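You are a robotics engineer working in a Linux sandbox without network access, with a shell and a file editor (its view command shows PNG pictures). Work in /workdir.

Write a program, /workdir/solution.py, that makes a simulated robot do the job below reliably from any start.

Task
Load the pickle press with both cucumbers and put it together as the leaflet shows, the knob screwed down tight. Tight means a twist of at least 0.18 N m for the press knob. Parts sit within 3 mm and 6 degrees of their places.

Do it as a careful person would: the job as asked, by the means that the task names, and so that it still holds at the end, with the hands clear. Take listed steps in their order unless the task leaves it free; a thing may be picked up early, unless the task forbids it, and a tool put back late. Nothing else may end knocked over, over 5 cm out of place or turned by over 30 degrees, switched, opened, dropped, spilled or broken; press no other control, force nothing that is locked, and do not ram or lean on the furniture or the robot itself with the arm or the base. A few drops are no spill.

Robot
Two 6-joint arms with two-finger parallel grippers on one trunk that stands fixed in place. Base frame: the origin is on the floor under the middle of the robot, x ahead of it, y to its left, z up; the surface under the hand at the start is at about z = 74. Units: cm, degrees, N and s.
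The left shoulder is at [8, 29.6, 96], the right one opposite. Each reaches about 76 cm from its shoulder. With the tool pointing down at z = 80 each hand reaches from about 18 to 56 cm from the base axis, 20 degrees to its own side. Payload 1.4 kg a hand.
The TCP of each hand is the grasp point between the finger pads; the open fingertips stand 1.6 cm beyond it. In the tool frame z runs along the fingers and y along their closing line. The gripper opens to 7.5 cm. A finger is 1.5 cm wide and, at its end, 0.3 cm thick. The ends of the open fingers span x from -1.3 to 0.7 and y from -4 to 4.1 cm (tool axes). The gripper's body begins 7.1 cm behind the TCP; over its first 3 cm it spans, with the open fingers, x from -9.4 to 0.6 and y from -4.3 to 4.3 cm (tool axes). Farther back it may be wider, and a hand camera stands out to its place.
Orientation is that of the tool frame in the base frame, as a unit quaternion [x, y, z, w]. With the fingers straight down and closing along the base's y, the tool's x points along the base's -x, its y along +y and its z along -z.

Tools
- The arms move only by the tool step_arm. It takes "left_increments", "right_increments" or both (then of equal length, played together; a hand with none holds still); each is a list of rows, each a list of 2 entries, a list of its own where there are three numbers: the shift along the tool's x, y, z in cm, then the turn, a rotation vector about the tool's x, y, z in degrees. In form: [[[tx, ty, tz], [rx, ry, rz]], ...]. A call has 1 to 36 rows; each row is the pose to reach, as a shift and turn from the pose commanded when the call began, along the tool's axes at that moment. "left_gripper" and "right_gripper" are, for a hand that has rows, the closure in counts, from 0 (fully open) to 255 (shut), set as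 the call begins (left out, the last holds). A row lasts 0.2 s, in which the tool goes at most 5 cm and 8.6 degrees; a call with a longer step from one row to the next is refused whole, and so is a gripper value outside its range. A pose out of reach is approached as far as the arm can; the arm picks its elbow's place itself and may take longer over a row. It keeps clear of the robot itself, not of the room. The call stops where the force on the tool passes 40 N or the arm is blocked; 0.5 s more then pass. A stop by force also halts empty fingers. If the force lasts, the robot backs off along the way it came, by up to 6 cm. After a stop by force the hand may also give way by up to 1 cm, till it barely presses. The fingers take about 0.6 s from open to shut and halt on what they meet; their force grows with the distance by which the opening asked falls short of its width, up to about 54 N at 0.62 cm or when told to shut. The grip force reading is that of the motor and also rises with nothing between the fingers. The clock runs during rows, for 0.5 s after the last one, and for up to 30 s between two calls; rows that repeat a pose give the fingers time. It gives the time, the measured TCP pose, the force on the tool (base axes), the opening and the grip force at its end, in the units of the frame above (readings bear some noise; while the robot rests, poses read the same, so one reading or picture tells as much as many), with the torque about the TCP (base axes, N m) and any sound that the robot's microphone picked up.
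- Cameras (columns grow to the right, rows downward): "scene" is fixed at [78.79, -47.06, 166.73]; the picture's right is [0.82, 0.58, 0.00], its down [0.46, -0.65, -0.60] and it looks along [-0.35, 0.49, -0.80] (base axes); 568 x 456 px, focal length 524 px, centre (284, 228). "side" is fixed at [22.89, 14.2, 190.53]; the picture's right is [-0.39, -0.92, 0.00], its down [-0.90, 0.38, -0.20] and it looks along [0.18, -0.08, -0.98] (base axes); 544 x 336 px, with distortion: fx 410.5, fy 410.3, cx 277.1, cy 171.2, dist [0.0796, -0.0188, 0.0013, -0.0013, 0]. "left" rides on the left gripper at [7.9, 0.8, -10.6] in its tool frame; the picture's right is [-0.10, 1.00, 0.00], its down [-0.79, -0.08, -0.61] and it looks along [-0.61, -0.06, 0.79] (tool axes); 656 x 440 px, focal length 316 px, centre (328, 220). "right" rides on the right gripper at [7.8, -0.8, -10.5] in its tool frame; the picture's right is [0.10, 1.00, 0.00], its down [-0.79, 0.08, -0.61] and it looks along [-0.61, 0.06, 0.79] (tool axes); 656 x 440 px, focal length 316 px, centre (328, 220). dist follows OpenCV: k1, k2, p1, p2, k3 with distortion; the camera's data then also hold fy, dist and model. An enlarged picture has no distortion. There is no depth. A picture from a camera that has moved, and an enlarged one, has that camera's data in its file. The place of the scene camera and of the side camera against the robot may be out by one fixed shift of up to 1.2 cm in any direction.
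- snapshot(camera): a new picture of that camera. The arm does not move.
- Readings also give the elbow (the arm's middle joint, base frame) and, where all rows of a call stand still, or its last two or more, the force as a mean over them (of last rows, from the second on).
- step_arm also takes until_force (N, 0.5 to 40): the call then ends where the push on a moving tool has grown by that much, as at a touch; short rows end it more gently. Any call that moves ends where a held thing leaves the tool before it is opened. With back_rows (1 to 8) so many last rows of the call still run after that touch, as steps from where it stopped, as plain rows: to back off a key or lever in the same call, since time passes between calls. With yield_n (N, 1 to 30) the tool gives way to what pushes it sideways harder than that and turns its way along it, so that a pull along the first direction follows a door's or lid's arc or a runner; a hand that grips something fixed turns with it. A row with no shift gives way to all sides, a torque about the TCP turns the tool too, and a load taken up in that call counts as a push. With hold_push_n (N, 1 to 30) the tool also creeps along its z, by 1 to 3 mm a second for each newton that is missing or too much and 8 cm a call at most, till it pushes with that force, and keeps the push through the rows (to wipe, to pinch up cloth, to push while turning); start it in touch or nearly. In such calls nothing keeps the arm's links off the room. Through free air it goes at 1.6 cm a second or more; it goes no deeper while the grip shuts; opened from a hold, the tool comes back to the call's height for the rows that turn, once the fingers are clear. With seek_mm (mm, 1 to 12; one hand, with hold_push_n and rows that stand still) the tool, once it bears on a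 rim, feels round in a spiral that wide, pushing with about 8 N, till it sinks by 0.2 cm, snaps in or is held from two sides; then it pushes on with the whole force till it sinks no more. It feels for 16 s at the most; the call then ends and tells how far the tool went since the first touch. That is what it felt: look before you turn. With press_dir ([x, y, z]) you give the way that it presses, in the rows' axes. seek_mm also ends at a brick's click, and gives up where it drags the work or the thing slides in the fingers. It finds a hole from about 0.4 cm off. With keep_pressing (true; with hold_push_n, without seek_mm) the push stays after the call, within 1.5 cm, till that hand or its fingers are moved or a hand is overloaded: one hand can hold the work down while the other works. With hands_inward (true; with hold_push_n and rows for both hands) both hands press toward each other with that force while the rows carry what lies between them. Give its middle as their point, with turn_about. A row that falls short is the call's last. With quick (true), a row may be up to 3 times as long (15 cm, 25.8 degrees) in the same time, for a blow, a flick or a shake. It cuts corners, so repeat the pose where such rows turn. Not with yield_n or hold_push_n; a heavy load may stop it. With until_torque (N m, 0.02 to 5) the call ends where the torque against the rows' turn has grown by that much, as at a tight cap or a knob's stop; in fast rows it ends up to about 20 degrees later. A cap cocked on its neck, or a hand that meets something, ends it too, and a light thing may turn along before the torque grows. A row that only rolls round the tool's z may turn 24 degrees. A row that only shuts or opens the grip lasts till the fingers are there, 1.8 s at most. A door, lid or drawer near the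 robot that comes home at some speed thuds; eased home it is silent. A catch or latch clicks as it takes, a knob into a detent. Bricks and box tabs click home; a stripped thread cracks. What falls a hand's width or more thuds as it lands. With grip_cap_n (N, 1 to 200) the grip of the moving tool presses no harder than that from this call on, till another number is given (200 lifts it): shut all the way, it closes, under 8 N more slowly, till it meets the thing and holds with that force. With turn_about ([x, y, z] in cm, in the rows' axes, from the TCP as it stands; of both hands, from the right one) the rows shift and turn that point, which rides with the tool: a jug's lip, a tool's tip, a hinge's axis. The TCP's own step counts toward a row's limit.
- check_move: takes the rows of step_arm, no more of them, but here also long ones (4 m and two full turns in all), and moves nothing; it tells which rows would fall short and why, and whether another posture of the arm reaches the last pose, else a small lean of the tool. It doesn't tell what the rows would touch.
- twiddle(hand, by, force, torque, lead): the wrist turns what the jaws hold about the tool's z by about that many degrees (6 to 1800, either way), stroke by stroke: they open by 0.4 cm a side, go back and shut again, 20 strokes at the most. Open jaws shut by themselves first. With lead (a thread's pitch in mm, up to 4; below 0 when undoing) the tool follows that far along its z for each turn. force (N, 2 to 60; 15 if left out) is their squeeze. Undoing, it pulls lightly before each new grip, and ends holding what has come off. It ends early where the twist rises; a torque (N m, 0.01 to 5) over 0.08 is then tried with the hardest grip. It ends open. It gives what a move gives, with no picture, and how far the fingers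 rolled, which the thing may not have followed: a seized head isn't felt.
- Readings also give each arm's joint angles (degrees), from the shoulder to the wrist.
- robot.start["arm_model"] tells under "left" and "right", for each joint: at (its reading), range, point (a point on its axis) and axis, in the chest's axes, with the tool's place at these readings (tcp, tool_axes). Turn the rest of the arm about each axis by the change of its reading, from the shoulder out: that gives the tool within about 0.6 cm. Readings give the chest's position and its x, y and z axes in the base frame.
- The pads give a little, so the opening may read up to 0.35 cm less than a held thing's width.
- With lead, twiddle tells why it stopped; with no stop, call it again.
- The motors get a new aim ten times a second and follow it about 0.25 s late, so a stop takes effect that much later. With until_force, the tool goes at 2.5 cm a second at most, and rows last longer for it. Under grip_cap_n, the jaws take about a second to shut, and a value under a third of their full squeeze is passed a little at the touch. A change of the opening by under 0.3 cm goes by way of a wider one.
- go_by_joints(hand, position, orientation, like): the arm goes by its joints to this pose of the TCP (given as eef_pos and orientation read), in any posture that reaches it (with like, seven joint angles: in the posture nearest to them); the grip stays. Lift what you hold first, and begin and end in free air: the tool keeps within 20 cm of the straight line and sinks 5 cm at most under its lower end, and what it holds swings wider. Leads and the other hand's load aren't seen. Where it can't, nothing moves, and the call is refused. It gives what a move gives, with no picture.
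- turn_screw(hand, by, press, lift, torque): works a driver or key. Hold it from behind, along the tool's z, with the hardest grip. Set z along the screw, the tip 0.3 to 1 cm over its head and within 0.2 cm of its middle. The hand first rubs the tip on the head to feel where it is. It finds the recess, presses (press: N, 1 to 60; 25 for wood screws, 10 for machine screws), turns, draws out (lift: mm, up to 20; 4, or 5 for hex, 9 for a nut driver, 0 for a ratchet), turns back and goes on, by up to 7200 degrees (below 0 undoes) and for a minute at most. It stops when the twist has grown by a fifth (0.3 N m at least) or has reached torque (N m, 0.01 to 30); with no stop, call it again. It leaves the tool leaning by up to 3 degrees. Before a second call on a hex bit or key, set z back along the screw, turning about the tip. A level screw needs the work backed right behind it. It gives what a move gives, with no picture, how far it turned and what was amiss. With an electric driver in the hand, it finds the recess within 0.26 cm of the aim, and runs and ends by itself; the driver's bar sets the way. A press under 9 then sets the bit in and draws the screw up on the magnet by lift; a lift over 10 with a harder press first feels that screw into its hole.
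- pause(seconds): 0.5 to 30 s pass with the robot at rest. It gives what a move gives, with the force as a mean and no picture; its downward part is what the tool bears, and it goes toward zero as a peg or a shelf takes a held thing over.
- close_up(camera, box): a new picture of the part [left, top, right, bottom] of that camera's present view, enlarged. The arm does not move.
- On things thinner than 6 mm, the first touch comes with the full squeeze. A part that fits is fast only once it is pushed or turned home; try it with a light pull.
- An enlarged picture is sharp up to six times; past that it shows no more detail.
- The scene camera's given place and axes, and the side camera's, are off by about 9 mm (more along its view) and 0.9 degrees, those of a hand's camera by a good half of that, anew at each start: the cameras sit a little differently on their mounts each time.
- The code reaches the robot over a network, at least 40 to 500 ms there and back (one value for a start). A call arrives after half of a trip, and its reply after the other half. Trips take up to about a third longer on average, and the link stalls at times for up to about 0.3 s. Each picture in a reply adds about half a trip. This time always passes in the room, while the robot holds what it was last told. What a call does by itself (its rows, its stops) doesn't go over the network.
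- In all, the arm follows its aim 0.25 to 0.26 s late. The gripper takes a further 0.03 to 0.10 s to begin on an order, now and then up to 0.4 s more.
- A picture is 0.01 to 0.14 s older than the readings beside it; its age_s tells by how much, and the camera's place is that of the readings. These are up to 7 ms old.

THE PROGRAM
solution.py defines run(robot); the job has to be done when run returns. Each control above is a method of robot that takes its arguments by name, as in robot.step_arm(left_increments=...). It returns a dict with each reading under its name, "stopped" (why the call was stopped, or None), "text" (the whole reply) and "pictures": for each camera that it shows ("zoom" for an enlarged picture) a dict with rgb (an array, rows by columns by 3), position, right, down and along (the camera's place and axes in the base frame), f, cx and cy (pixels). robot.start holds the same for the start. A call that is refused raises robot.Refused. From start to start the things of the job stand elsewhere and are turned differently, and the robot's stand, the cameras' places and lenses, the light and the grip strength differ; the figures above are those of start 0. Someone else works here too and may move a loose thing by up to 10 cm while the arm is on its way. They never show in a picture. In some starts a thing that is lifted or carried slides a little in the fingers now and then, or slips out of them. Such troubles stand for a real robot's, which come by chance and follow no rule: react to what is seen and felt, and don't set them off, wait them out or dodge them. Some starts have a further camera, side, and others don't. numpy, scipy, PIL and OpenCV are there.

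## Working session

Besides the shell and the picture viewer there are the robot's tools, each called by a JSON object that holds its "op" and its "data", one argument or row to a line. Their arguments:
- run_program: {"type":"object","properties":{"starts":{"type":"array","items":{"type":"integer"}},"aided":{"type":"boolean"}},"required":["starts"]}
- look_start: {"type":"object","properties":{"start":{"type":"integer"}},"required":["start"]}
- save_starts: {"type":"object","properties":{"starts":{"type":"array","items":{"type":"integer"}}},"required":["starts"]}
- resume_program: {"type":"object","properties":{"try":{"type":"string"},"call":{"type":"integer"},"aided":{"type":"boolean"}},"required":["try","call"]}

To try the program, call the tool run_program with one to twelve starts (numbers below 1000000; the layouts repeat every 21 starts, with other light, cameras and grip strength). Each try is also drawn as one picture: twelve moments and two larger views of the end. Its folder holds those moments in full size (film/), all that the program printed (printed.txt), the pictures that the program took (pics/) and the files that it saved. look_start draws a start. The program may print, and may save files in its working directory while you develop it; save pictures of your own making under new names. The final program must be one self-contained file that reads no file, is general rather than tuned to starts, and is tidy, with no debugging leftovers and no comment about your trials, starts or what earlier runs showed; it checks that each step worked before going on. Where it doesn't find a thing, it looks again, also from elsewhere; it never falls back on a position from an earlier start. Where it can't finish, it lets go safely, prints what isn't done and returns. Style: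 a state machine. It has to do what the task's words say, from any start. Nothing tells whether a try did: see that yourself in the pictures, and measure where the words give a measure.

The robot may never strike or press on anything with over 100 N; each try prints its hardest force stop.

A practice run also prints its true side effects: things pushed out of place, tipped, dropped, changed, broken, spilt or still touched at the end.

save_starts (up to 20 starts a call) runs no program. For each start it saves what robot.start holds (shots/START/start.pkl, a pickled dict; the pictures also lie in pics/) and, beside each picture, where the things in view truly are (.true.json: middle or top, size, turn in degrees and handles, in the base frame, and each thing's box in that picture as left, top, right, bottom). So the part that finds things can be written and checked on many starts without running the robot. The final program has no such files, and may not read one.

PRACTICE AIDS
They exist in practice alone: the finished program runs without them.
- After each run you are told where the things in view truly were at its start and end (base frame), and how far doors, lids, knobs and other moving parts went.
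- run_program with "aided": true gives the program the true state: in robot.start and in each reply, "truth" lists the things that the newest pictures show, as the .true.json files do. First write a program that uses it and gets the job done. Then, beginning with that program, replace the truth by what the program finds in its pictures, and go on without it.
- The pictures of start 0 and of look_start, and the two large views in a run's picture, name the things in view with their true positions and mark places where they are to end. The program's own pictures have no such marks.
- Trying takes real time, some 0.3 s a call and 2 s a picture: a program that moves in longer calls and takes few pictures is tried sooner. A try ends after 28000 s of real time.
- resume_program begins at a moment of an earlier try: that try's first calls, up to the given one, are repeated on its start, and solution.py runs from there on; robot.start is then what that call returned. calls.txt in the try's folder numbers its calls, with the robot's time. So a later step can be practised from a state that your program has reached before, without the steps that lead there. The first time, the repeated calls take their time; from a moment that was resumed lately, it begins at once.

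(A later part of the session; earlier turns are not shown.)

```bash
cd /workdir && cat src/h_eyes.py src/f_calib.py dev/debug.py
```

```text
# ---------------------------------------------------------------- looking

RESTING = np.array([1.0, 1.0, 0.25, 0.5, 0.5, 5.0])
ON_TABLE = np.array([1.0, 1.0, 0.1, 0.3, 0.3, 5.0])
ANYHOW = np.array([2.0, 2.0, 2.0, 4.0, 4.0, 6.0])
IN_HAND = np.array([0.3, 0.3, 0.3, 1.5, 1.5, 3.0])
FINGER_GAUGE = np.array([-0.09, 0.0, 0.12])


class Eyes:
    """Takes pictures, finds the parts in them, and lets each sighting better the arms' calibration."""

    def __init__(self, link):
        self.link, self.arms = link, link.arms
        self.calibration = Calibration(self.arms.values())
        self.gains, self.shifts = {}, {}

    def view_of(self, camera, picture, gain=None):
        own = self.arms.get(camera)
        frame = shifted(camera_frame(picture), self.shifts.get(camera, 0))
        if own:
            own.note_joints(own.chain.inverse(frame @ inv(own.given_mount)))
            frame = own.frame @ own.mount
        view = View(picture, frame, gain)
        view.camera, view.posture = camera, own and (own.joints, own.play)
        self.gains[camera] = view.gain
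        for arm in self.arms.values():
            for body in arm.bodies()[:5 if arm is own else None]:
                view.hide(body, 0.08 if arm is own else 0.3)
        view.hide(rectangle(*BEAM_HALF_SIZE)[0] + BEAM_TOP)
        note_view(view)
        return view

    def refresh(self, view):
        """Bring a hand camera's view up to the newest calibration."""
        if view.posture:
            arm = self.arms[view.camera]
            view.frame = arm.model(*view.posture) @ arm.mount

    def align(self, view, parts):
        """Shift a fixed camera's view so that it agrees with the hand cameras about the wide parts."""
        shifts = []
        for part in parts:
            found = search(view, part, 1.6 * RESTING) if part.mark is not None else []
            if found and found[0][0] > part.least_score:
                shifts.append((self.calibration.marks[part.mark][1] - found[0][1].frame)[:3, 3])
        shifts = [shift for shift in shifts if norm(shift) < 10]
        if shifts:
            self.shifts[view.camera] = self.shifts.get(view.camera, 0) + np.median(shifts, axis=0)
            view.frame = shifted(view.frame, np.median(shifts, axis=0))

    def snapshot(self, camera):
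        return self.view_of(camera, self.link.call("snapshot", camera=camera)["pictures"][camera])

    def close_up(self, arm, points, margin):
        """An enlarged picture from the arm's camera of these points and margin cm around them."""
        lens = self.link.start["pictures"][arm.side]
        size = np.array(lens["rgb"].shape[1::-1])
        local = apply(inv(arm.frame @ arm.mount), points)
        depth = np.maximum(local[:, 2:], 2.0)
        pixels = local[:, :2] / depth * lens["f"] + [lens["cx"], lens["cy"]]
        pad = margin * lens["f"] / depth
        low, high = np.clip((pixels - pad).min(axis=0), 0, size), np.clip((pixels + pad).max(axis=0), 0, size)
        half = size * max(np.max((high - low) / size), 0.22) / 2
        middle = np.clip((low + high) / 2, half, size - half)
        box = np.r_[middle - half, middle + half].round().astype(int).tolist()
        picture = self.link.call("close_up", camera=arm.side, box=box)["pictures"]["zoom"]
        return self.view_of(arm.side, picture, self.gains[arm.side])

    def find_mount(self, arm):
        """Find how the camera sits on the hand from where it sees the fingers."""
        picture = self.link.call("snapshot", camera=arm.side)["pictures"][arm.side]
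        gain = self.view_of(arm.side, picture).gain
        views = [View(shot, arm.given_mount, gain) for shot in (picture, self.link.start["pictures"][arm.side])]
        rows = finger_outline(arm.opening)
        rows[:, :3] += FINGER_GAUGE
        _, guess = max((sweep(views[0], lambda eye: rows, pose([0, 0, z]), 1.2, 0.15, [0]) for z in (-0.8, 0, 0.8)),
                       key=lambda entry: entry[0])
        fit = refine(views, lambda eye: rows, guess, [0.6, 0.6, 0.6, 0.4, 0.4, 0.4], 0.4)
        note_fit("fingers", views[0], lambda eye: rows, fit)
        if fit.good(0.4):
            arm.mount = inv(fit.frame) @ arm.given_mount

    def survey(self, arm, parts):
        """A picture of the table from the arm's camera; the wide parts in it calibrate the arm.

        As long as nothing is known of the arm, its wrist may be pitched by several degrees either way.
        """
        if arm.mount is arm.given_mount:
            self.find_mount(arm)
        view = self.snapshot(arm.side)
        parts = [part for part in parts[::-1] if part.half_size[1] > 5]

        def spot(part, pitch):
            arm.errors[3] = pitch
            self.refresh(view)
            return next(iter(search(view, part, ANYHOW)), (0, None))

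        if not self.calibration.count(arm):
            scores = {pitch: sum(spot(part, pitch)[0] for part in parts) for pitch in (0, -4, 4)}
            arm.errors[3] = max(scores, key=scores.get)
        for part in parts:
            score, fit = spot(part, arm.errors[3])
            if score > part.least_score:
                close = self.close_up(arm, part.points(fit.frame), 1.5)
                fit = refine([close], part.outline, fit.frame, ANYHOW, 0.3)
                note_fit(part.name, close, part.outline, fit)
                self.learn(close, part, fit.frame)
        return view

    def learn(self, view, part, frame):
        """Enter a hand camera's sighting of a wide, resting part into the calibration."""
        arm = self.arms[view.camera]
        fit = refine([view], part.outline, frame, ANYHOW / 2, 0.15)
        if not fit.good(0.65, 0.6):
            return
        if part.mark is None:
            on_tray = part.name != "tub" and not part.handled
            part.mark = self.calibration.new_mark(fit.frame, TABLE_Z + TRAY_FLOOR * on_tray)
        note("   learn", view.camera, part.name, difference(fit.frame, self.calibration.marks[part.mark][1]).round(2), fit.spread.round(2))
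        self.calibration.add(part.mark, arm, view.posture, arm.mount @ inv(view.frame) @ fit.frame, fit.spread)
        self.refresh(view)

    def sight(self, arm, part, cover=None, others=(), study=False):
        """Find a resting part from where the arm stands, also if it has been shifted; tells whether it was found.

        cover gives the points of a held thing that is in the way, others the places of look-alikes.
        """
        sigma = ON_TABLE if part.name == "tub" or part.foot else RESTING
        guess = part.frame
        for again in (False, True):
            view = self.close_up(arm, part.points(guess), 1.8)
            if cover is not None:
                view.hide(cover, 0.15)
            fit = fit_near(view, part, guess, sigma)
            if fit.match < 0.75:
                fit = max(fit, fit_near(view, part, guess, 2 * RESTING, 3.0, 12.0), key=Fit.merit)
            note_fit(part.name, view, part.outline, fit)
            step = difference(fit.frame, part.frame)
            if fit.good(0.6, 0.35) or (norm(step[:2]) < 0.6 and fit.match > 0.6 and fit.merit() > 0.27):
                if norm(step[:2]) > 0.6 or abs(step[5]) > 1.5:
                    part.mark, part.handled = None, True
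                in_camera = inv(view.frame) @ fit.frame
                if study or part.mark is not None:
                    self.learn(view, part, fit.frame)
                part.frame = levelled(view.frame @ in_camera)
                note("  sight", part.name, fs(part.frame), "truth", tr(part.name.split()[-1]))
                return True
            if again:
                break
            view = self.snapshot(arm.side)
            if cover is not None:
                view.hide(cover, 0.15)
            guess = find_shifted(view, part, sigma, others)
            if guess is None:
                break
        return False

    def in_hand(self, arm, part, held):
        """The held part's pose in the tool frame, as its hand's camera shows it; None if it doesn't."""
        guess = arm.frame @ held
        view = self.close_up(arm, part.points(guess), 1.0)
        rough = refine([view], part.outline, guess, IN_HAND, 0.5)
        if rough.match < 0.75:
            slides = [arm.frame @ pose(PAD + out * UP, rot([0, pitch, 0])) @ pose(-PAD) @ held @ pose(rotation=rot_z(turn))
                      for out, pitch, turn in product((0, 0.7), (0, -8, 8, -18, 18), part.turns(10, 10))]
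            fits = [refine([view], part.outline, start, 2 * IN_HAND, 0.6) for start in slides]
            rough = max([rough] + [fit for fit in fits if fit.good(rough.match + 0.15, 0.15)], key=lambda fit: fit.match)
        along = unit(rough.frame[:3, 3] - view.eye)
        starts = [guess] + [shifted(rough.frame, depth * along) for depth in (0, -0.3, 0.3)]
        fit = max((refine([view], part.outline, start, IN_HAND, 0.15) for start in starts), key=lambda fit: fit.match)
        note_fit("held " + part.name, view, part.outline, fit)
        note("  in hand", difference(fit.frame, guess).round(2), "truth", tr(part.name.split()[-1]))
        return arm.mount @ inv(view.frame) @ fit.frame if fit.good(0.55, 0.15) else None


def find_shifted(view, part, sigma, others=()):
    """Where a part has got to within a hand's width of its last place; None if the view doesn't show it."""
    fits = [fit for score, fit in search(view, part, sigma) if score > part.least_score]
    if part.name == "tub":
        _, guess = sweep(view, part.outline, part.frame, 11, 0.5, part.turns(5, 30))
        fits.append(fit_near(view, part, guess, sigma))
    fits = [fit for fit in fits if fit.good(0.6, 0.35) and norm((fit.frame - part.frame)[:2, 3]) < 16
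            and all(norm((fit.frame - other)[:2, 3]) > 2 for other in others)]
    if not fits:
        return None
    frame = max(fits, key=Fit.merit).frame
    turn = wrap(yaw_of(frame) - yaw_of(part.frame), part.period or 1e-3)
    return pose(frame[:3, 3], rot_z(yaw_of(part.frame) + turn))


def likely_places(views, part):
    """Places at which the views show the part, the best attested first."""
    groups = []
    for view in sorted(views, key=lambda view: not view.posture):
        for score, fit in search(view, part, RESTING * (1 if view.posture else 1.6)):
            if score > part.least_score:
                reach = 2.0 if view.posture else 2.6
                group = next((g for g in groups if norm((g[1] - fit.frame)[:2, 3]) < reach), None)
                if group is None:
                    groups.append([score, levelled(fit.frame)])
                else:
                    group[0] += score
    note("  places", part.name, [(round(g[0], 2), fs(g[1])) for g in sorted(groups, key=lambda g: -g[0])], tr(part.name.split()[-1]))
    return [frame for _, frame in sorted(groups, key=lambda group: -group[0])]


def bare_table(views):
    """A map of the cells that most of the views show as bare table."""
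    votes, count = 0, 0
    for view in views:
        alike, shown = likeness(view, TABLE_Z, (-0.27, -0.38, -0.15), (0.075, 0.11, 0.45))
        weight = shown * (1.0 if view.posture else 0.4)
        votes, count = votes + weight * (alike > 0.3), count + weight
    return cv2.medianBlur((votes > 0.45 * count).astype(np.uint8), 5) > 0

# ---------------------------------------------------------------- calibrating the arms

class Calibration:
    """Finds the arms' errors: seen from any posture, a resting part has to come out level and in one place."""

    def __init__(self, arms):
        self.arms = list(arms)
        self.marks = []
        self.sightings = []

    def new_mark(self, frame, height):
        """Enter a part that rests level at a known height; gives its number."""
        rest = levelled(frame)
        rest[2, 3] = height
        self.marks.append([rest, rest.copy()])
        return len(self.marks) - 1

    def count(self, arm):
        return sum(sighting[1] is arm for sighting in self.sightings)

    def add(self, mark, arm, posture, in_tool, spread):
        far = max(1.0, norm(in_tool[:3, 3] - arm.mount[:3, 3]) / 22)
        sigma = np.hypot(np.array([0.06, 0.06, 0.06, 0.2, 0.2, 0.25]) * far, 2 * spread)
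        self.sightings.append((mark, arm, *posture, in_tool, sigma))
        for leniency in (30.0, 8.0, 3.0, 3.0):
            self.improve(leniency)

    def improve(self, leniency):
        count = len(ERROR_MEAN)
        size = 2 * count + 6 * len(self.marks)
        rows = [np.eye(2 * count, size) / np.tile(ERROR_SIGMA, 2)[:, None]]
        misses = [(ERROR_MEAN - arm.errors) / ERROR_SIGMA for arm in self.arms]

        def enter(block, miss, sigma):
            weight = 1 / (sigma * np.sqrt(1 + np.mean((miss / sigma) ** 2) / leniency ** 2))
            rows.append(block * weight[:, None])
            misses.append(miss * weight)

        for mark, (rest, frame) in enumerate(self.marks):
            enter(np.eye(6, size, 2 * count + 6 * mark), difference(rest, frame),
                  np.array([30, 30, 0.04, 0.1, 0.1, 90]))
        for mark, arm, joints, play, in_tool, sigma in self.sightings:
            frame = self.marks[mark][1]
            tool, change = arm.model(joints, play, frame[:3, 3])
            block = -np.eye(6, size, 2 * count + 6 * mark)
            first = count * self.arms.index(arm)
            block[:, first:first + count] = change
            enter(block, difference(frame, tool @ in_tool), sigma)
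        matrix = np.vstack(rows)
        step = np.linalg.solve(matrix.T @ matrix, matrix.T @ np.concatenate(misses))
        for arm, part in zip(self.arms, step[:2 * count].reshape(2, -1)):
            arm.errors += part
        for entry, part in zip(self.marks, step[2 * count:].reshape(-1, 6)):
            entry[1] = nudged(entry[1], part)


# ---- development only
import pickle, time
np.set_printoptions(suppress=True, linewidth=200)
DEV = dict(calls=0, truth={}, clock=0, log=None, pics=0, reply=None)
def count_call(): DEV["calls"] += 1
def keep_truth(r):
    DEV["clock"] = r.get("clock", DEV["clock"])
    if "clock" in r: DEV["reply"] = r
    extra = [l for l in r["text"].split("\n") if "sound" in l.lower() or "heard" in l.lower()]
    if extra: note("SOUND", extra)
    cs = [t for t in r.get("truth") or [] if t["name"] == "cucumber"]
    if len(cs) == 2: DEV["truth"]["cucumbers"] = cs
    for t in r.get("truth") or []:
        n = t["name"] if "tray" in t["name"] else t["name"].split()[-1]
        if n != "cucumber": DEV["truth"][n] = t
def tpose(t):
    return pose(t["centre"] if t["name"] == "cucumber" else t["centre"][:2] + [t["foot_top_z"][0]], rot_z(t["yaw"]))
def tr(n):
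    t = DEV["truth"].get("cucumbers" if n == "cucumber" else n)
    return None if t is None else [(x["centre"], x["yaw"], x["tilt"], x["foot_top_z"][0]) for x in (t if isinstance(t, list) else [t])]
def fs(T): return f"{T[:3,3].round(2)} y{yaw_of(T):.1f} l{lean_of(T):.1f}"
def note(*a):
    if DEV["log"] is None: DEV["log"] = open("notes.txt", "w")
    print(DEV["calls"], f"{DEV['clock']:.0f}s", *a, file=DEV["log"], flush=True)
def note_fit(tag, view, outline, fit):
    im = view.rgb[:, :, ::-1].copy()
    if outline is not None:
        px = projected_outline(view, outline, fit.frame)[2]
        for u, s in zip(px, view.shows(px)):
            if np.abs(u).max() < 5000: cv2.circle(im, tuple((u * 8).round().astype(int)), 8, (255, 0, 255) if s else (255, 128, 0), -1, cv2.LINE_AA, 3)
        note("  fit", tag, fs(fit.frame), f"m{fit.match:.2f} v{fit.in_view:.2f}", fit.spread.round(2))
    DEV["pics"] += 1
    cv2.imwrite(f"v{DEV['calls']:04d}_{DEV['pics']:03d}_{tag.replace(' ', '_')}.jpg", im)
def note_view(view):
    with open("views.pkl", "ab") as f:
        pickle.dump(dict(call=DEV["calls"], camera=view.camera, posture=view.posture, frame=view.frame, f=view.f, centre=view.centre, gain=view.gain, hidden=cv2.imencode(".png", view.hidden)[1], jpg=cv2.imencode(".jpg", view.rgb, [1, 97])[1], truth=dict(DEV["truth"])), f)
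def rel(n):
    t = DEV["truth"].get("cucumbers" if n == "cucumber" else n)
    if t is None or "tub" not in DEV["truth"]: return None
    return [fs(inv(tpose(DEV["truth"]["tub"])) @ tpose(x)) + f" t{x['tilt']}" for x in (t if isinstance(t, list) else [t])]
class _P(pickle.Pickler):
    def persistent_id(self, o):
        if o is DEV.get("robot") and o is not None: return "robot"
        if callable(o) and globals().get(getattr(o, "__name__", "")) is o: return "g:" + o.__name__
class _U(pickle.Unpickler):
    def persistent_load(self, p): return DEV["robot"] if p == "robot" else globals()[p[2:]]
def _flat(o, seen):
    return o
def keep_state(job, state):
    DEV["robot"] = job.link.robot
    start = job.link.start
    job.link.start = dict(start, pictures={k: dict(v, rgb=np.zeros(v["rgb"].shape[:2] + (0,), np.uint8)) for k, v in start["pictures"].items()})
    try:
        with open(f"s{DEV['calls']:04d}_{state.__name__}.pkl", "wb") as f: _P(f).dump((job, state.__name__, DEV["calls"], DEV["truth"]))
    except Exception as e: note("no state", e)
    job.link.start = start
def load_state(robot, blob):
    import io, base64, zlib
    DEV["robot"] = robot
    job, name, DEV["calls"], DEV["truth"] = _U(io.BytesIO(zlib.decompress(base64.b64decode(blob)))).load()
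    return job, name
_load_state = load_state
def load_state(robot, blob):
    job, name = _load_state(robot, blob)
    for old, new in zip(job.parts, make_parts()):
        for k, v in vars(new).items():
            if k not in ("frame", "mark", "handled", "fitted", "contents", "in_tub", "on_post", "at_seat", "refuted", "mishaps", "misfits", "staged") or not hasattr(old, k): setattr(old, k, v)
    return job, name
def note_move(arm, was, path, aims, free):
    with open("moves.txt", "a") as f:
        print(DEV["calls"], arm.side, len(path), int(free), "at", path[-1].round(1), "step", (path[-1] - was).round(2), "lead", (aims[-1] - path[-1]).round(2), "off", (arm.joints - path[-1]).round(2), file=f)
    with open("moves.pkl", "ab") as f:
        pickle.dump(dict(call=DEV["calls"], side=arm.side, was=was, path=np.array(path), aims=np.array(aims), free=free, end=arm.joints, holding=arm.holding), f)
```

```bash
cd /workdir && cat src/b_view.py src/c_models.py src/d_fit.py
```

```text
# ---------------------------------------------------------------- pictures

LIGHT, DARK, GREY, RED, YELLOW, GREEN, PALE, RIDGE, EITHER = range(9)
WOOD = np.array([1.0, 0.75, 0.5], np.float32)


class View:
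    """A picture with its camera's pose, split into one channel for each kind of surface."""

    def __init__(self, picture, frame, gain=None):
        self.frame = frame
        self.f = picture["f"]
        self.centre = np.array([picture["cx"], picture["cy"]]) - 0.5
        self.rgb = np.ascontiguousarray(picture["rgb"])
        if picture.get("dist") is not None:
            matrix = np.array([[self.f, 0, self.centre[0]], [0, self.f, self.centre[1]], [0, 0, 1]])
            self.rgb = cv2.undistort(self.rgb, matrix, np.array(picture["dist"], float))
        self.size = np.array(self.rgb.shape[1::-1])
        self.hidden = np.zeros(self.rgb.shape[:2], np.uint8)
        self.gain = self.balance_on_table() if gain is None else gain
        r, g, b = self.planes = cv2.split(cv2.GaussianBlur(self.rgb * self.gain, (0, 0), 0.8))
        light = 0.2 * r + 0.4 * g + 0.6 * b
        grey = 3.0 * np.clip((g - r) / (r + 0.1), -0.45, 0.1)
        self.channels = [light, -light, grey, 0.8 * (r - 1.5 * g), 0.9 * g + 0.1 * r - 1.5 * b,
                         2.0 * (g - 0.55 * r - 0.6 * b), 1.5 * b - 0.5 * r, light, light]

    def balance_on_table(self):
        """Colour gains that bring the table top to a fixed shade."""
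        x, y = np.meshgrid(np.arange(24, 66, 0.7), np.arange(-45, 65, 0.7))
        pixels = self.project(np.c_[x.ravel(), y.ravel(), np.full(x.size, TABLE_Z)])
        u, v = pixels[self.shows(pixels)].astype(int).T
        colours = self.rgb[v, u].astype(np.float32) + 1
        r, g, b = colours.T
        wood = colours[(r > 70) & (g > 0.58 * r) & (g < 0.9 * r) & (b > 0.4 * g) & (b < 0.8 * g)]
        return WOOD / np.median(wood, axis=0) if len(wood) > 50 else np.full(3, 1 / 150, np.float32)

    @property
    def eye(self):
        return self.frame[:3, 3]

    def project(self, points):
        local = (np.asarray(points, float) - self.eye) @ self.frame[:3, :3]
        return local[..., :2] / np.maximum(local[..., 2:], 0.05) * self.f + self.centre

    def on_level(self, pixels, z):
        """Where the rays through these pixels meet the height z."""
        flat = (np.asarray(pixels, float) - self.centre) / self.f
        rays = np.concatenate([flat, np.ones_like(flat[..., :1])], axis=-1) @ self.frame[:3, :3].T
        return self.eye + rays * (z - self.eye[2]) / np.minimum(rays[..., 2:], -1e-3)

    def scale(self, point):
        """Pixels to the cm at this point."""
        return self.f / max((point - self.eye) @ self.frame[:3, 2], 1.0)

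    def shows(self, pixels, margin=2):
        inside = np.all((pixels >= margin) & (pixels <= self.size - 1 - margin), axis=-1)
        at = np.clip(pixels, 0, self.size - 1).astype(int)
        return inside & (self.hidden[at[..., 1], at[..., 0]] == 0)

    def hide(self, corners, margin=0.0):
        """Mark the part of the picture that a convex body covers."""
        corners = corners[(corners - self.eye) @ self.frame[:3, 2] > 1.0]
        if len(corners) >= 3:
            hull = cv2.convexHull(self.project(corners).round().astype(np.int32))
            width = int(np.clip(2 * margin * self.scale(corners.mean(axis=0)), 1, 200))
            cv2.fillConvexPoly(self.hidden, hull, 1)
            cv2.polylines(self.hidden, [hull], True, 1, width)


def sample(image, pixels):
    """Interpolated values of an image at an array of pixels of any shape."""
    flat = pixels.reshape(len(pixels), -1, 2).astype(np.float32)
    values = cv2.remap(image, flat, None, cv2.INTER_LINEAR, borderMode=cv2.BORDER_REPLICATE)
    return values.reshape(pixels.shape[:-1])


# ---------------------------------------------------------------- outlines of the parts
# An outline is an array of edge samples for a given eye, one to a row: point, tangent, the
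# way in which the channel falls, channel, and whether the eye can see the sample.

D = dict(tub_l=9.49, tub_w=6.735, tub_h=5.9, tub_r=1.3, tub_t=0.24, post_r=0.585, post_h=10.0, tip_r=0.48, rib1=1.4, rib2=5.0, rib_z=0.77,
         foot_in=0.14, foot_z=0.19,
         plate_l=8.7, plate_w=5.95, plate_t=0.4, dot_r=0.16, hub_r=1.3, hub_h=2.8, bore=0.645, bore_z=2.8,
         lid_l=9.7, lid_w=6.95, lip_in=0.62, lip_end=1.5, lid_z0=0.63, lid_z1=0.81, collar_r=2.0, collar_h=2.2, lid_bore=1.275, lid_bore_z=2.15,
         sleeve_r=1.184, sleeve_h=2.8, sl_bevel=0.08, sl_bore=0.672, sl_bore_z=2.7,
         knob_r=2.441, knob_lobe=0.125, knob_z0=1.73, knob_z1=3.2, knob_b1=0.16, stem_r=1.2, cuke_r=1.28, cuke_l=6.05, cuke_tip=1.9,
         f0x=0.651,f0y=-0.023,f0z=1.336, f1x=0.790,f1y=0.224,f1z=1.247, f2x=0.768,f2y=0.725,f2z=-1.440, f3x=0.810,f3y=2.294,f3z=-5.280, f4x=0.506,f4y=2.494,f4z=-6.448,
         f5x=-0.713,f5y=-0.046,f5z=0.968,f6x=-5.315,f6y=0.183,f6z=-4.544)


def edge(points, tangents, outward, channel, seen=True):
    rows = np.empty((len(points), 11))
    rows[:, 0:3], rows[:, 3:6], rows[:, 6:9] = points, tangents, outward
    rows[:, 9], rows[:, 10] = channel, seen
    return rows


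def line(start, end, outward, channel, count, seen=True):
    start, end = np.array(start, float), np.array(end, float)
    along = (np.arange(count)[:, None] + 0.5) / count
    return edge(start + along * (end - start), unit(end - start), outward, channel, seen)


def circle(radius, count, lobe=0.0):
    """Points and outward normals of a level circle, or of a six-lobed one."""
    angle = (np.arange(count) + 0.5) * 2 * np.pi / count
    radial = np.c_[np.cos(angle), np.sin(angle), np.zeros(count)]
    radii = (radius + lobe * np.cos(6 * angle))[:, None]
    slope = (6 * lobe * np.sin(6 * angle))[:, None]
    return radial * radii, unit(radial * radii + np.cross(UP, radial) * slope)


def rectangle(half_length, half_width, corner=0.3):
    """Points and outward normals of a level rectangle's sides, without the corners."""
    points, normals = [], []
    for sign in (-1, 1):
        for x in np.linspace(corner - half_length, half_length - corner, 22):
            points.append([x, sign * half_width, 0])
            normals.append([0, sign, 0])
        for y in np.linspace(corner - half_width, half_width - corner, 16):
            points.append([sign * half_length, y, 0])
            normals.append([sign, 0, 0])
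    return np.array(points), np.array(normals, float)


def facing(shape, eye):
    points, normals = shape
    return np.sum((eye - points) * normals, axis=1) > 0


def ring(shape, z, channel, seen=True, sign=1):
    points, normals = shape
    return edge(points + z * UP, np.cross(UP, normals), sign * normals, channel, seen)


def flanks(radius, bottom, top, channel, eye, count):
    """The two upright edges of a cylinder's silhouette."""
    spread = np.degrees(np.arccos(min(radius / max(norm(eye[:2]), 1e-6), 1.0)))
    sides = [rot_z(bearing(eye) + sign * spread)[:, 0] for sign in (-1, 1)]
    return np.vstack([line(radius * side + bottom * UP, radius * side + top * UP, side, channel, count,
                           spread > 30) for side in sides])


def covered(points, eye, z, half_size, round_cover=False):
    """Which of the points a level cover at the height z keeps from the eye."""
    crossing = (points + (eye - points) * ((z - points[:, 2]) / (eye[2] - points[:, 2] + 1e-9))[:, None])[:, :2]
    reach = np.linalg.norm(crossing / half_size, ord=2 if round_cover else np.inf, axis=1)
    return (points[:, 2] < z) & (eye[2] > z) & (reach < 1)


def under_disc(rows, eye, z, radius):
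    rows[:, 10] *= ~covered(rows[:, :3], eye, z, radius, True)
    return rows


def post_outline(eye, bottom, channel=EITHER):
    tip = circle(D["tip_r"], 16)
    return np.vstack([flanks(D["post_r"], bottom, 9.7, channel, eye, 12),
                      ring(tip, D["post_h"], PALE, tip[1] @ unit(eye * [1, 1, 0]) < -0.6)])


def wall_outline(eye):
    outer = rectangle(D["tub_l"], D["tub_w"], 1.5)
    inner = rectangle(D["tub_l"] - D["tub_t"], D["tub_w"] - D["tub_t"], 1.5)
    foot = rectangle(D["tub_l"] - D["foot_in"], D["tub_w"] - D["foot_in"], 1.5)
    near = facing(outer, eye)
    steep = np.sum((eye - outer[0]) * outer[1], axis=1) < 0.1 * eye[2]
    return np.vstack([ring(outer, D["tub_h"], GREY, ~near), ring(inner, D["tub_h"], EITHER, ~steep, -1),
                      ring(foot, D["foot_z"], GREY, ~steep)[::2]])


def tub_outline(eye):
    ribs = [line([-6, y, D["rib_z"]], [6, y, D["rib_z"]], [0, 1, 0], RIDGE, 12)
            for y in (-D["rib2"], -D["rib1"], D["rib1"], D["rib2"])]
    return np.vstack([wall_outline(eye), post_outline(eye, 2.0)] + ribs)


def plate_outline(eye):
    dots = np.array([(1.8 * i, 1.8 * j + 0.9, 0) for i in range(-4, 5) for j in range(-3, 3)
                     if abs(i) > 1 or j not in (-1, 0)])
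    points, normals = circle(D["dot_r"], 4)
    holes = (dots[:, None] + points).reshape(-1, 3), np.tile(normals, (len(dots), 1))
    holes = under_disc(ring(holes, D["plate_t"], DARK, norm(eye) < 60), eye, D["hub_h"], D["hub_r"] + 0.2)
    return np.vstack([ring(rectangle(D["plate_l"], D["plate_w"]), D["plate_t"], LIGHT),
                      ring(circle(D["bore"], 16), D["bore_z"], DARK), holes])


def lid_outline(eye):
    """Seen from low down, the lip under the lid's near edges stands out below them."""
    points, normals = shape = rectangle(D["lid_l"], D["lid_w"])
    near = facing(shape, eye)
    low = facing((points + D["lid_z0"] * UP, normals * D["lid_z0"] - UP * D["lip_in"]), eye)
    lip = rectangle(D["lid_l"] - D["lip_in"], D["lid_w"] - D["lip_in"], D["lip_end"])
    return np.vstack([ring(shape, D["lid_z1"], RED, ~near), ring(shape, D["lid_z0"], RED, near & ~low),
                      ring(lip, 0, RED, low), ring(circle(D["lid_bore"], 32), D["lid_bore_z"], RED, norm(eye) > 35, -1)])


def bevelled(shape, z, bevel, way, channel, eye):
    """The silhouette at an upright prism's bevelled top (way 1) or foot (way -1)."""
    points, normals = shape
    on_end = facing((points + z * UP, normals + way * UP), eye) != (way > 0)
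    points = points - bevel * np.where(on_end[:, None], normals, way * UP)
    return ring((points, normals), z, channel, facing(shape, eye) != (way > 0))


def sleeve_outline(eye):
    """Close to the hand, the sleeve's top mirrors it and shows no colour."""
    shape, far = circle(D["sleeve_r"], 40), norm(eye) > 21
    top = [bevelled(shape, D["sleeve_h"], D["sl_bevel"], 1, YELLOW, eye),
           ring(circle(D["sl_bore"], 24), D["sl_bore_z"], YELLOW, True, -1)]
    return np.vstack([bevelled(shape, 0, D["sl_bevel"], -1, YELLOW, eye),
                      flanks(D["sleeve_r"], 0.1, 2.7 if far else 1.3, YELLOW, eye, 10)] + (top if far else []))


def knob_outline(eye):
    stem, head = circle(D["stem_r"], 32), circle(D["knob_r"], 72, D["knob_lobe"])
    below = np.vstack([ring(stem, 0, GREY, facing(stem, eye)), flanks(D["stem_r"], 0.1, 1.8, GREY, eye, 6)])
    return np.vstack([ring(head, D["knob_z0"], PALE, facing(head, eye)),
                      bevelled(head, D["knob_z1"], D["knob_b1"], 1, PALE, eye),
                      under_disc(below, eye, D["knob_z0"], 2.65)])


def cucumber_outline(eye):
    side = unit(np.cross([1, 0, 0], eye))
    toward = np.cross(side, [1, 0, 0])
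    offset = min(D["cuke_r"] / norm(eye[1:]), 0.9)
    tip = np.array([D["cuke_tip"], D["cuke_r"], D["cuke_r"]])
    angle = np.radians(np.linspace(-60, 60, 7))[:, None]
    rows = []
    for sign in (-1, 1):
        out = sign * side * np.sqrt(1 - offset ** 2) + toward * offset
        end = np.array([sign * D["cuke_l"], 0, 0])
        rows.append(line(D["cuke_r"] * out - end, D["cuke_r"] * out + end, out, GREEN, 20))
        sight = unit((eye - end) / tip)
        cap = sign * np.cos(angle) * np.cross(sight, side) + np.sin(angle) * side
        rows.append(edge(end + tip * cap, tip * np.cross(sight, cap), cap, GREEN))
    return np.vstack(rows)


def finger_outline(opening):
    rows = []
    for sign in (-1, 1):
        v = [np.array([D[f"f{i}x"], sign * (D[f"f{i}y"] + opening / 2), D[f"f{i}z"]]) for i in range(7)]
        out = np.array([0, sign, 0])
        rows += [line(v[0], v[1], [1, 0, 1], DARK, 4), line(v[1], v[2], out, DARK, 14), line(v[2], v[3], out, DARK, 14),
                 line(v[3], v[4], out, DARK, 4), line(v[0], v[5], -out, DARK, 8), line(v[5], v[6], -out, DARK, 14)]
    return np.vstack(rows)


# ---------------------------------------------------------------- fitting outlines to pictures

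class Fit:
    """A pose found in pictures, with the share of the outline in view and the share of that which matched."""

    def __init__(self, frame, match=0.0, in_view=0.0, spread=None):
        self.frame, self.match, self.in_view = frame, match, in_view
        self.spread = np.full(6, np.inf) if spread is None else spread

    def merit(self):
        return self.match * np.sqrt(self.in_view)

    def good(self, match=0.6, in_view=0.45):
        return self.match >= match and self.in_view >= in_view


def projected_outline(view, outline, frame):
    """Points, channels, pixels and outward pixel normals of the samples that face the camera."""
    rows = outline(apply(inv(frame), view.eye))
    rows = rows[rows[:, 10] > 0]
    pixels = view.project(apply(frame, rows[:, :3]))
    along = unit(view.project(apply(frame, rows[:, :3] + 0.02 * rows[:, 3:6])) - pixels)
    outward = view.project(apply(frame, rows[:, :3] + 0.02 * rows[:, 6:9])) - pixels
    normals = np.c_[-along[:, 1], along[:, 0]]
    normals *= np.where(np.sum(normals * outward, axis=1) < 0, -1, 1)[:, None]
    return rows[:, :3], rows[:, 9].astype(int), pixels, normals


def find_edges(view, outline, frame, reach):
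    """Search across the outline, up to reach pixels each way, for the edge that each sample stands for."""
    points, channels, pixels, normals = projected_outline(view, outline, frame)
    offsets = np.arange(-np.ceil(reach) - 1, np.ceil(reach) + 2)
    along = np.c_[-normals[:, 1], normals[:, 0]]
    grid = (pixels[:, None, None] + offsets[None, :, None, None] * normals[:, None, None]
            + np.array([-2.0, 0, 2.0])[None, None, :, None] * along[:, None, None])
    response = np.zeros((len(points), len(offsets)))
    for channel in np.unique(channels):
        pick = channels == channel
        image, at, across = view.channels[channel], grid[pick], normals[pick, None, None]
        if channel == RIDGE:
            width = max(2.0, 0.25 * view.scale(frame[:3, 3]))
            sides = [sample(image, at + sign * width * across).mean(axis=2) for sign in (-1, 1)]
            response[pick] = sample(image, at).mean(axis=2) - 0.5 * (np.maximum(*sides) + np.mean(sides, axis=0))
        else:
            response[pick] = (sample(image, at - 1.2 * across) - sample(image, at + 1.2 * across)).mean(axis=2)
    response[channels == EITHER] = np.abs(response[channels == EITHER])
    middle = response[:, 1:-1]
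    peaks = (middle >= response[:, :-2]) & (middle > response[:, 2:])
    best = np.argmax(middle * peaks * np.exp(-0.7 * (offsets[1:-1] / reach) ** 2), axis=1)
    index = np.arange(len(points))
    before, peak, after = (response[index, best + k] for k in range(3))
    shift = offsets[best + 1] + np.clip(0.5 * (after - before) / np.maximum(2 * peak - before - after, 1e-6), -1, 1)
    targets = pixels + shift[:, None] * normals
    in_view = view.shows(pixels)
    found = in_view & view.shows(targets) & peaks[index, best] & (peak > 0.025)
    return points[found], targets[found], normals[found], np.minimum(peak[found] / 0.08, 1.0), in_view


def slack_of(outline):
    """How far (cm) the edges may seem off: a cucumber's glossy rim mirrors what is behind it."""
    return 0.08 if outline(np.ones(3))[0, 9] == GREEN else 0.005


def solve_pose(matches, frame, prior, sigma, slack):
    """Robust least squares on matches (view, points, pixels, normals, weights, tolerance in pixels).

    All edges of a view may lie too far in or out together, by about slack cm.
    """
    stiffness = np.diag(1 / np.asarray(sigma, float) ** 2)
    for _ in range(4):
        hessian, gradient = stiffness.copy(), stiffness @ difference(prior, frame)
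        for view, points, targets, normals, weights, tolerance in matches:
            world = apply(frame, points)
            local = (world - view.eye) @ view.frame[:3, :3]
            depth = np.maximum(local[:, 2:], 0.5)
            slope = np.c_[normals, -np.sum(normals * local[:, :2] / depth, axis=1)] * view.f / depth
            slope = slope @ view.frame[:3, :3].T
            jacobian = np.c_[slope, np.radians(np.cross(world - frame[:3, 3], slope))]
            residual = np.sum((targets - view.project(world)) * normals, axis=1)
            bias = 0.0
            for _ in range(2):
                weight = weights / tolerance ** 2 / (1 + ((residual - bias) / tolerance) ** 2) ** 2
                total = weight.sum() + 1 / (slack * view.scale(frame[:3, 3])) ** 2
                bias = weight @ residual / total
            common = weight @ jacobian
            hessian += jacobian.T @ (jacobian * weight[:, None]) - np.outer(common, common) / total
            gradient += jacobian.T @ ((residual - bias) * weight)
        frame = nudged(frame, np.linalg.solve(hessian, gradient))
    return frame, np.sqrt(np.diag(np.linalg.inv(hessian)))


def refine(views, outline, guess, sigma, reach=0.6):
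    """Pull the outline onto the edges within reach (cm) of it; sigma is how well the guess is known."""
    frame, spread = guess, None
    for share in (1.0, 0.8, 0.55, 0.35, 0.2, 0.1, 0.0):
        matches = []
        for view in views:
            scale = view.scale(frame[:3, 3])
            pixels = float(np.clip(max(share * reach, 0.055 + slack_of(outline)) * scale, 2.5, 60))
            matches.append((view, *find_edges(view, outline, frame, pixels)[:4], 0.5 * pixels))
        frame, spread = solve_pose(matches, frame, guess, np.asarray(sigma) * (1 + 2 * share), slack_of(outline))
    return judged(views, outline, frame, spread)


def judged(views, outline, frame, spread=None):
    """How well the outline at this pose lies on edges."""
    matched = seen = total = 0
    for view in views:
        tolerance = max(1.2, (0.045 + slack_of(outline)) * view.scale(frame[:3, 3]))
        points, targets, _, weights, in_view = find_edges(view, outline, frame, 3 * tolerance)
        close = np.linalg.norm(targets - view.project(apply(frame, points)), axis=1) < tolerance
        matched, seen, total = matched + np.sqrt(weights[close]).sum(), seen + in_view.sum(), total + len(in_view)
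    return Fit(frame, matched / max(seen, 1), seen / max(total, 1), spread)


def sweep(view, outline, guess, span, step, turns):
    """Try the outline on a level grid round the guess and at each turn; gives the best score and pose."""
    gap = max(1.5, 0.8 * step * view.scale(guess[:3, 3]))
    ticks = np.arange(-np.ceil(span / step), np.ceil(span / step) + 1) * step
    shifts = np.array([[x, y, 0] for x in ticks for y in ticks])
    soft, best = {}, (-np.inf, guess)
    for turn in turns:
        frame = nudged(guess, np.array([0, 0, 0, 0, 0, turn]))
        points, channels, _, normals = (part[::2] for part in projected_outline(view, outline, frame))
        pixels = view.project(apply(frame, points)[:, None] + shifts[None])
        gain = np.zeros(pixels.shape[:2])
        for channel in np.unique(channels):
            if channel not in soft:
                soft[channel] = cv2.GaussianBlur(view.channels[channel], (0, 0), 0.3 * gap)
            pick = channels == channel
            inner, outer = (sample(soft[channel], pixels[pick] + sign * gap * normals[pick, None]) for sign in (-1, 1))
            gain[pick] = 2 * sample(soft[channel], pixels[pick]) - inner - outer if channel == RIDGE else inner - outer
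        gain[channels == EITHER] = np.abs(gain[channels == EITHER])
        shown = view.shows(pixels)
        scores = np.sum(np.tanh(gain / 0.2) * shown, axis=0) / (0.6 * shown.sum(axis=0) + 0.4 * len(points))
        if scores.max() > best[0]:
            best = (float(scores.max()), shifted(frame, shifts[scores.argmax()]))
    return best
```

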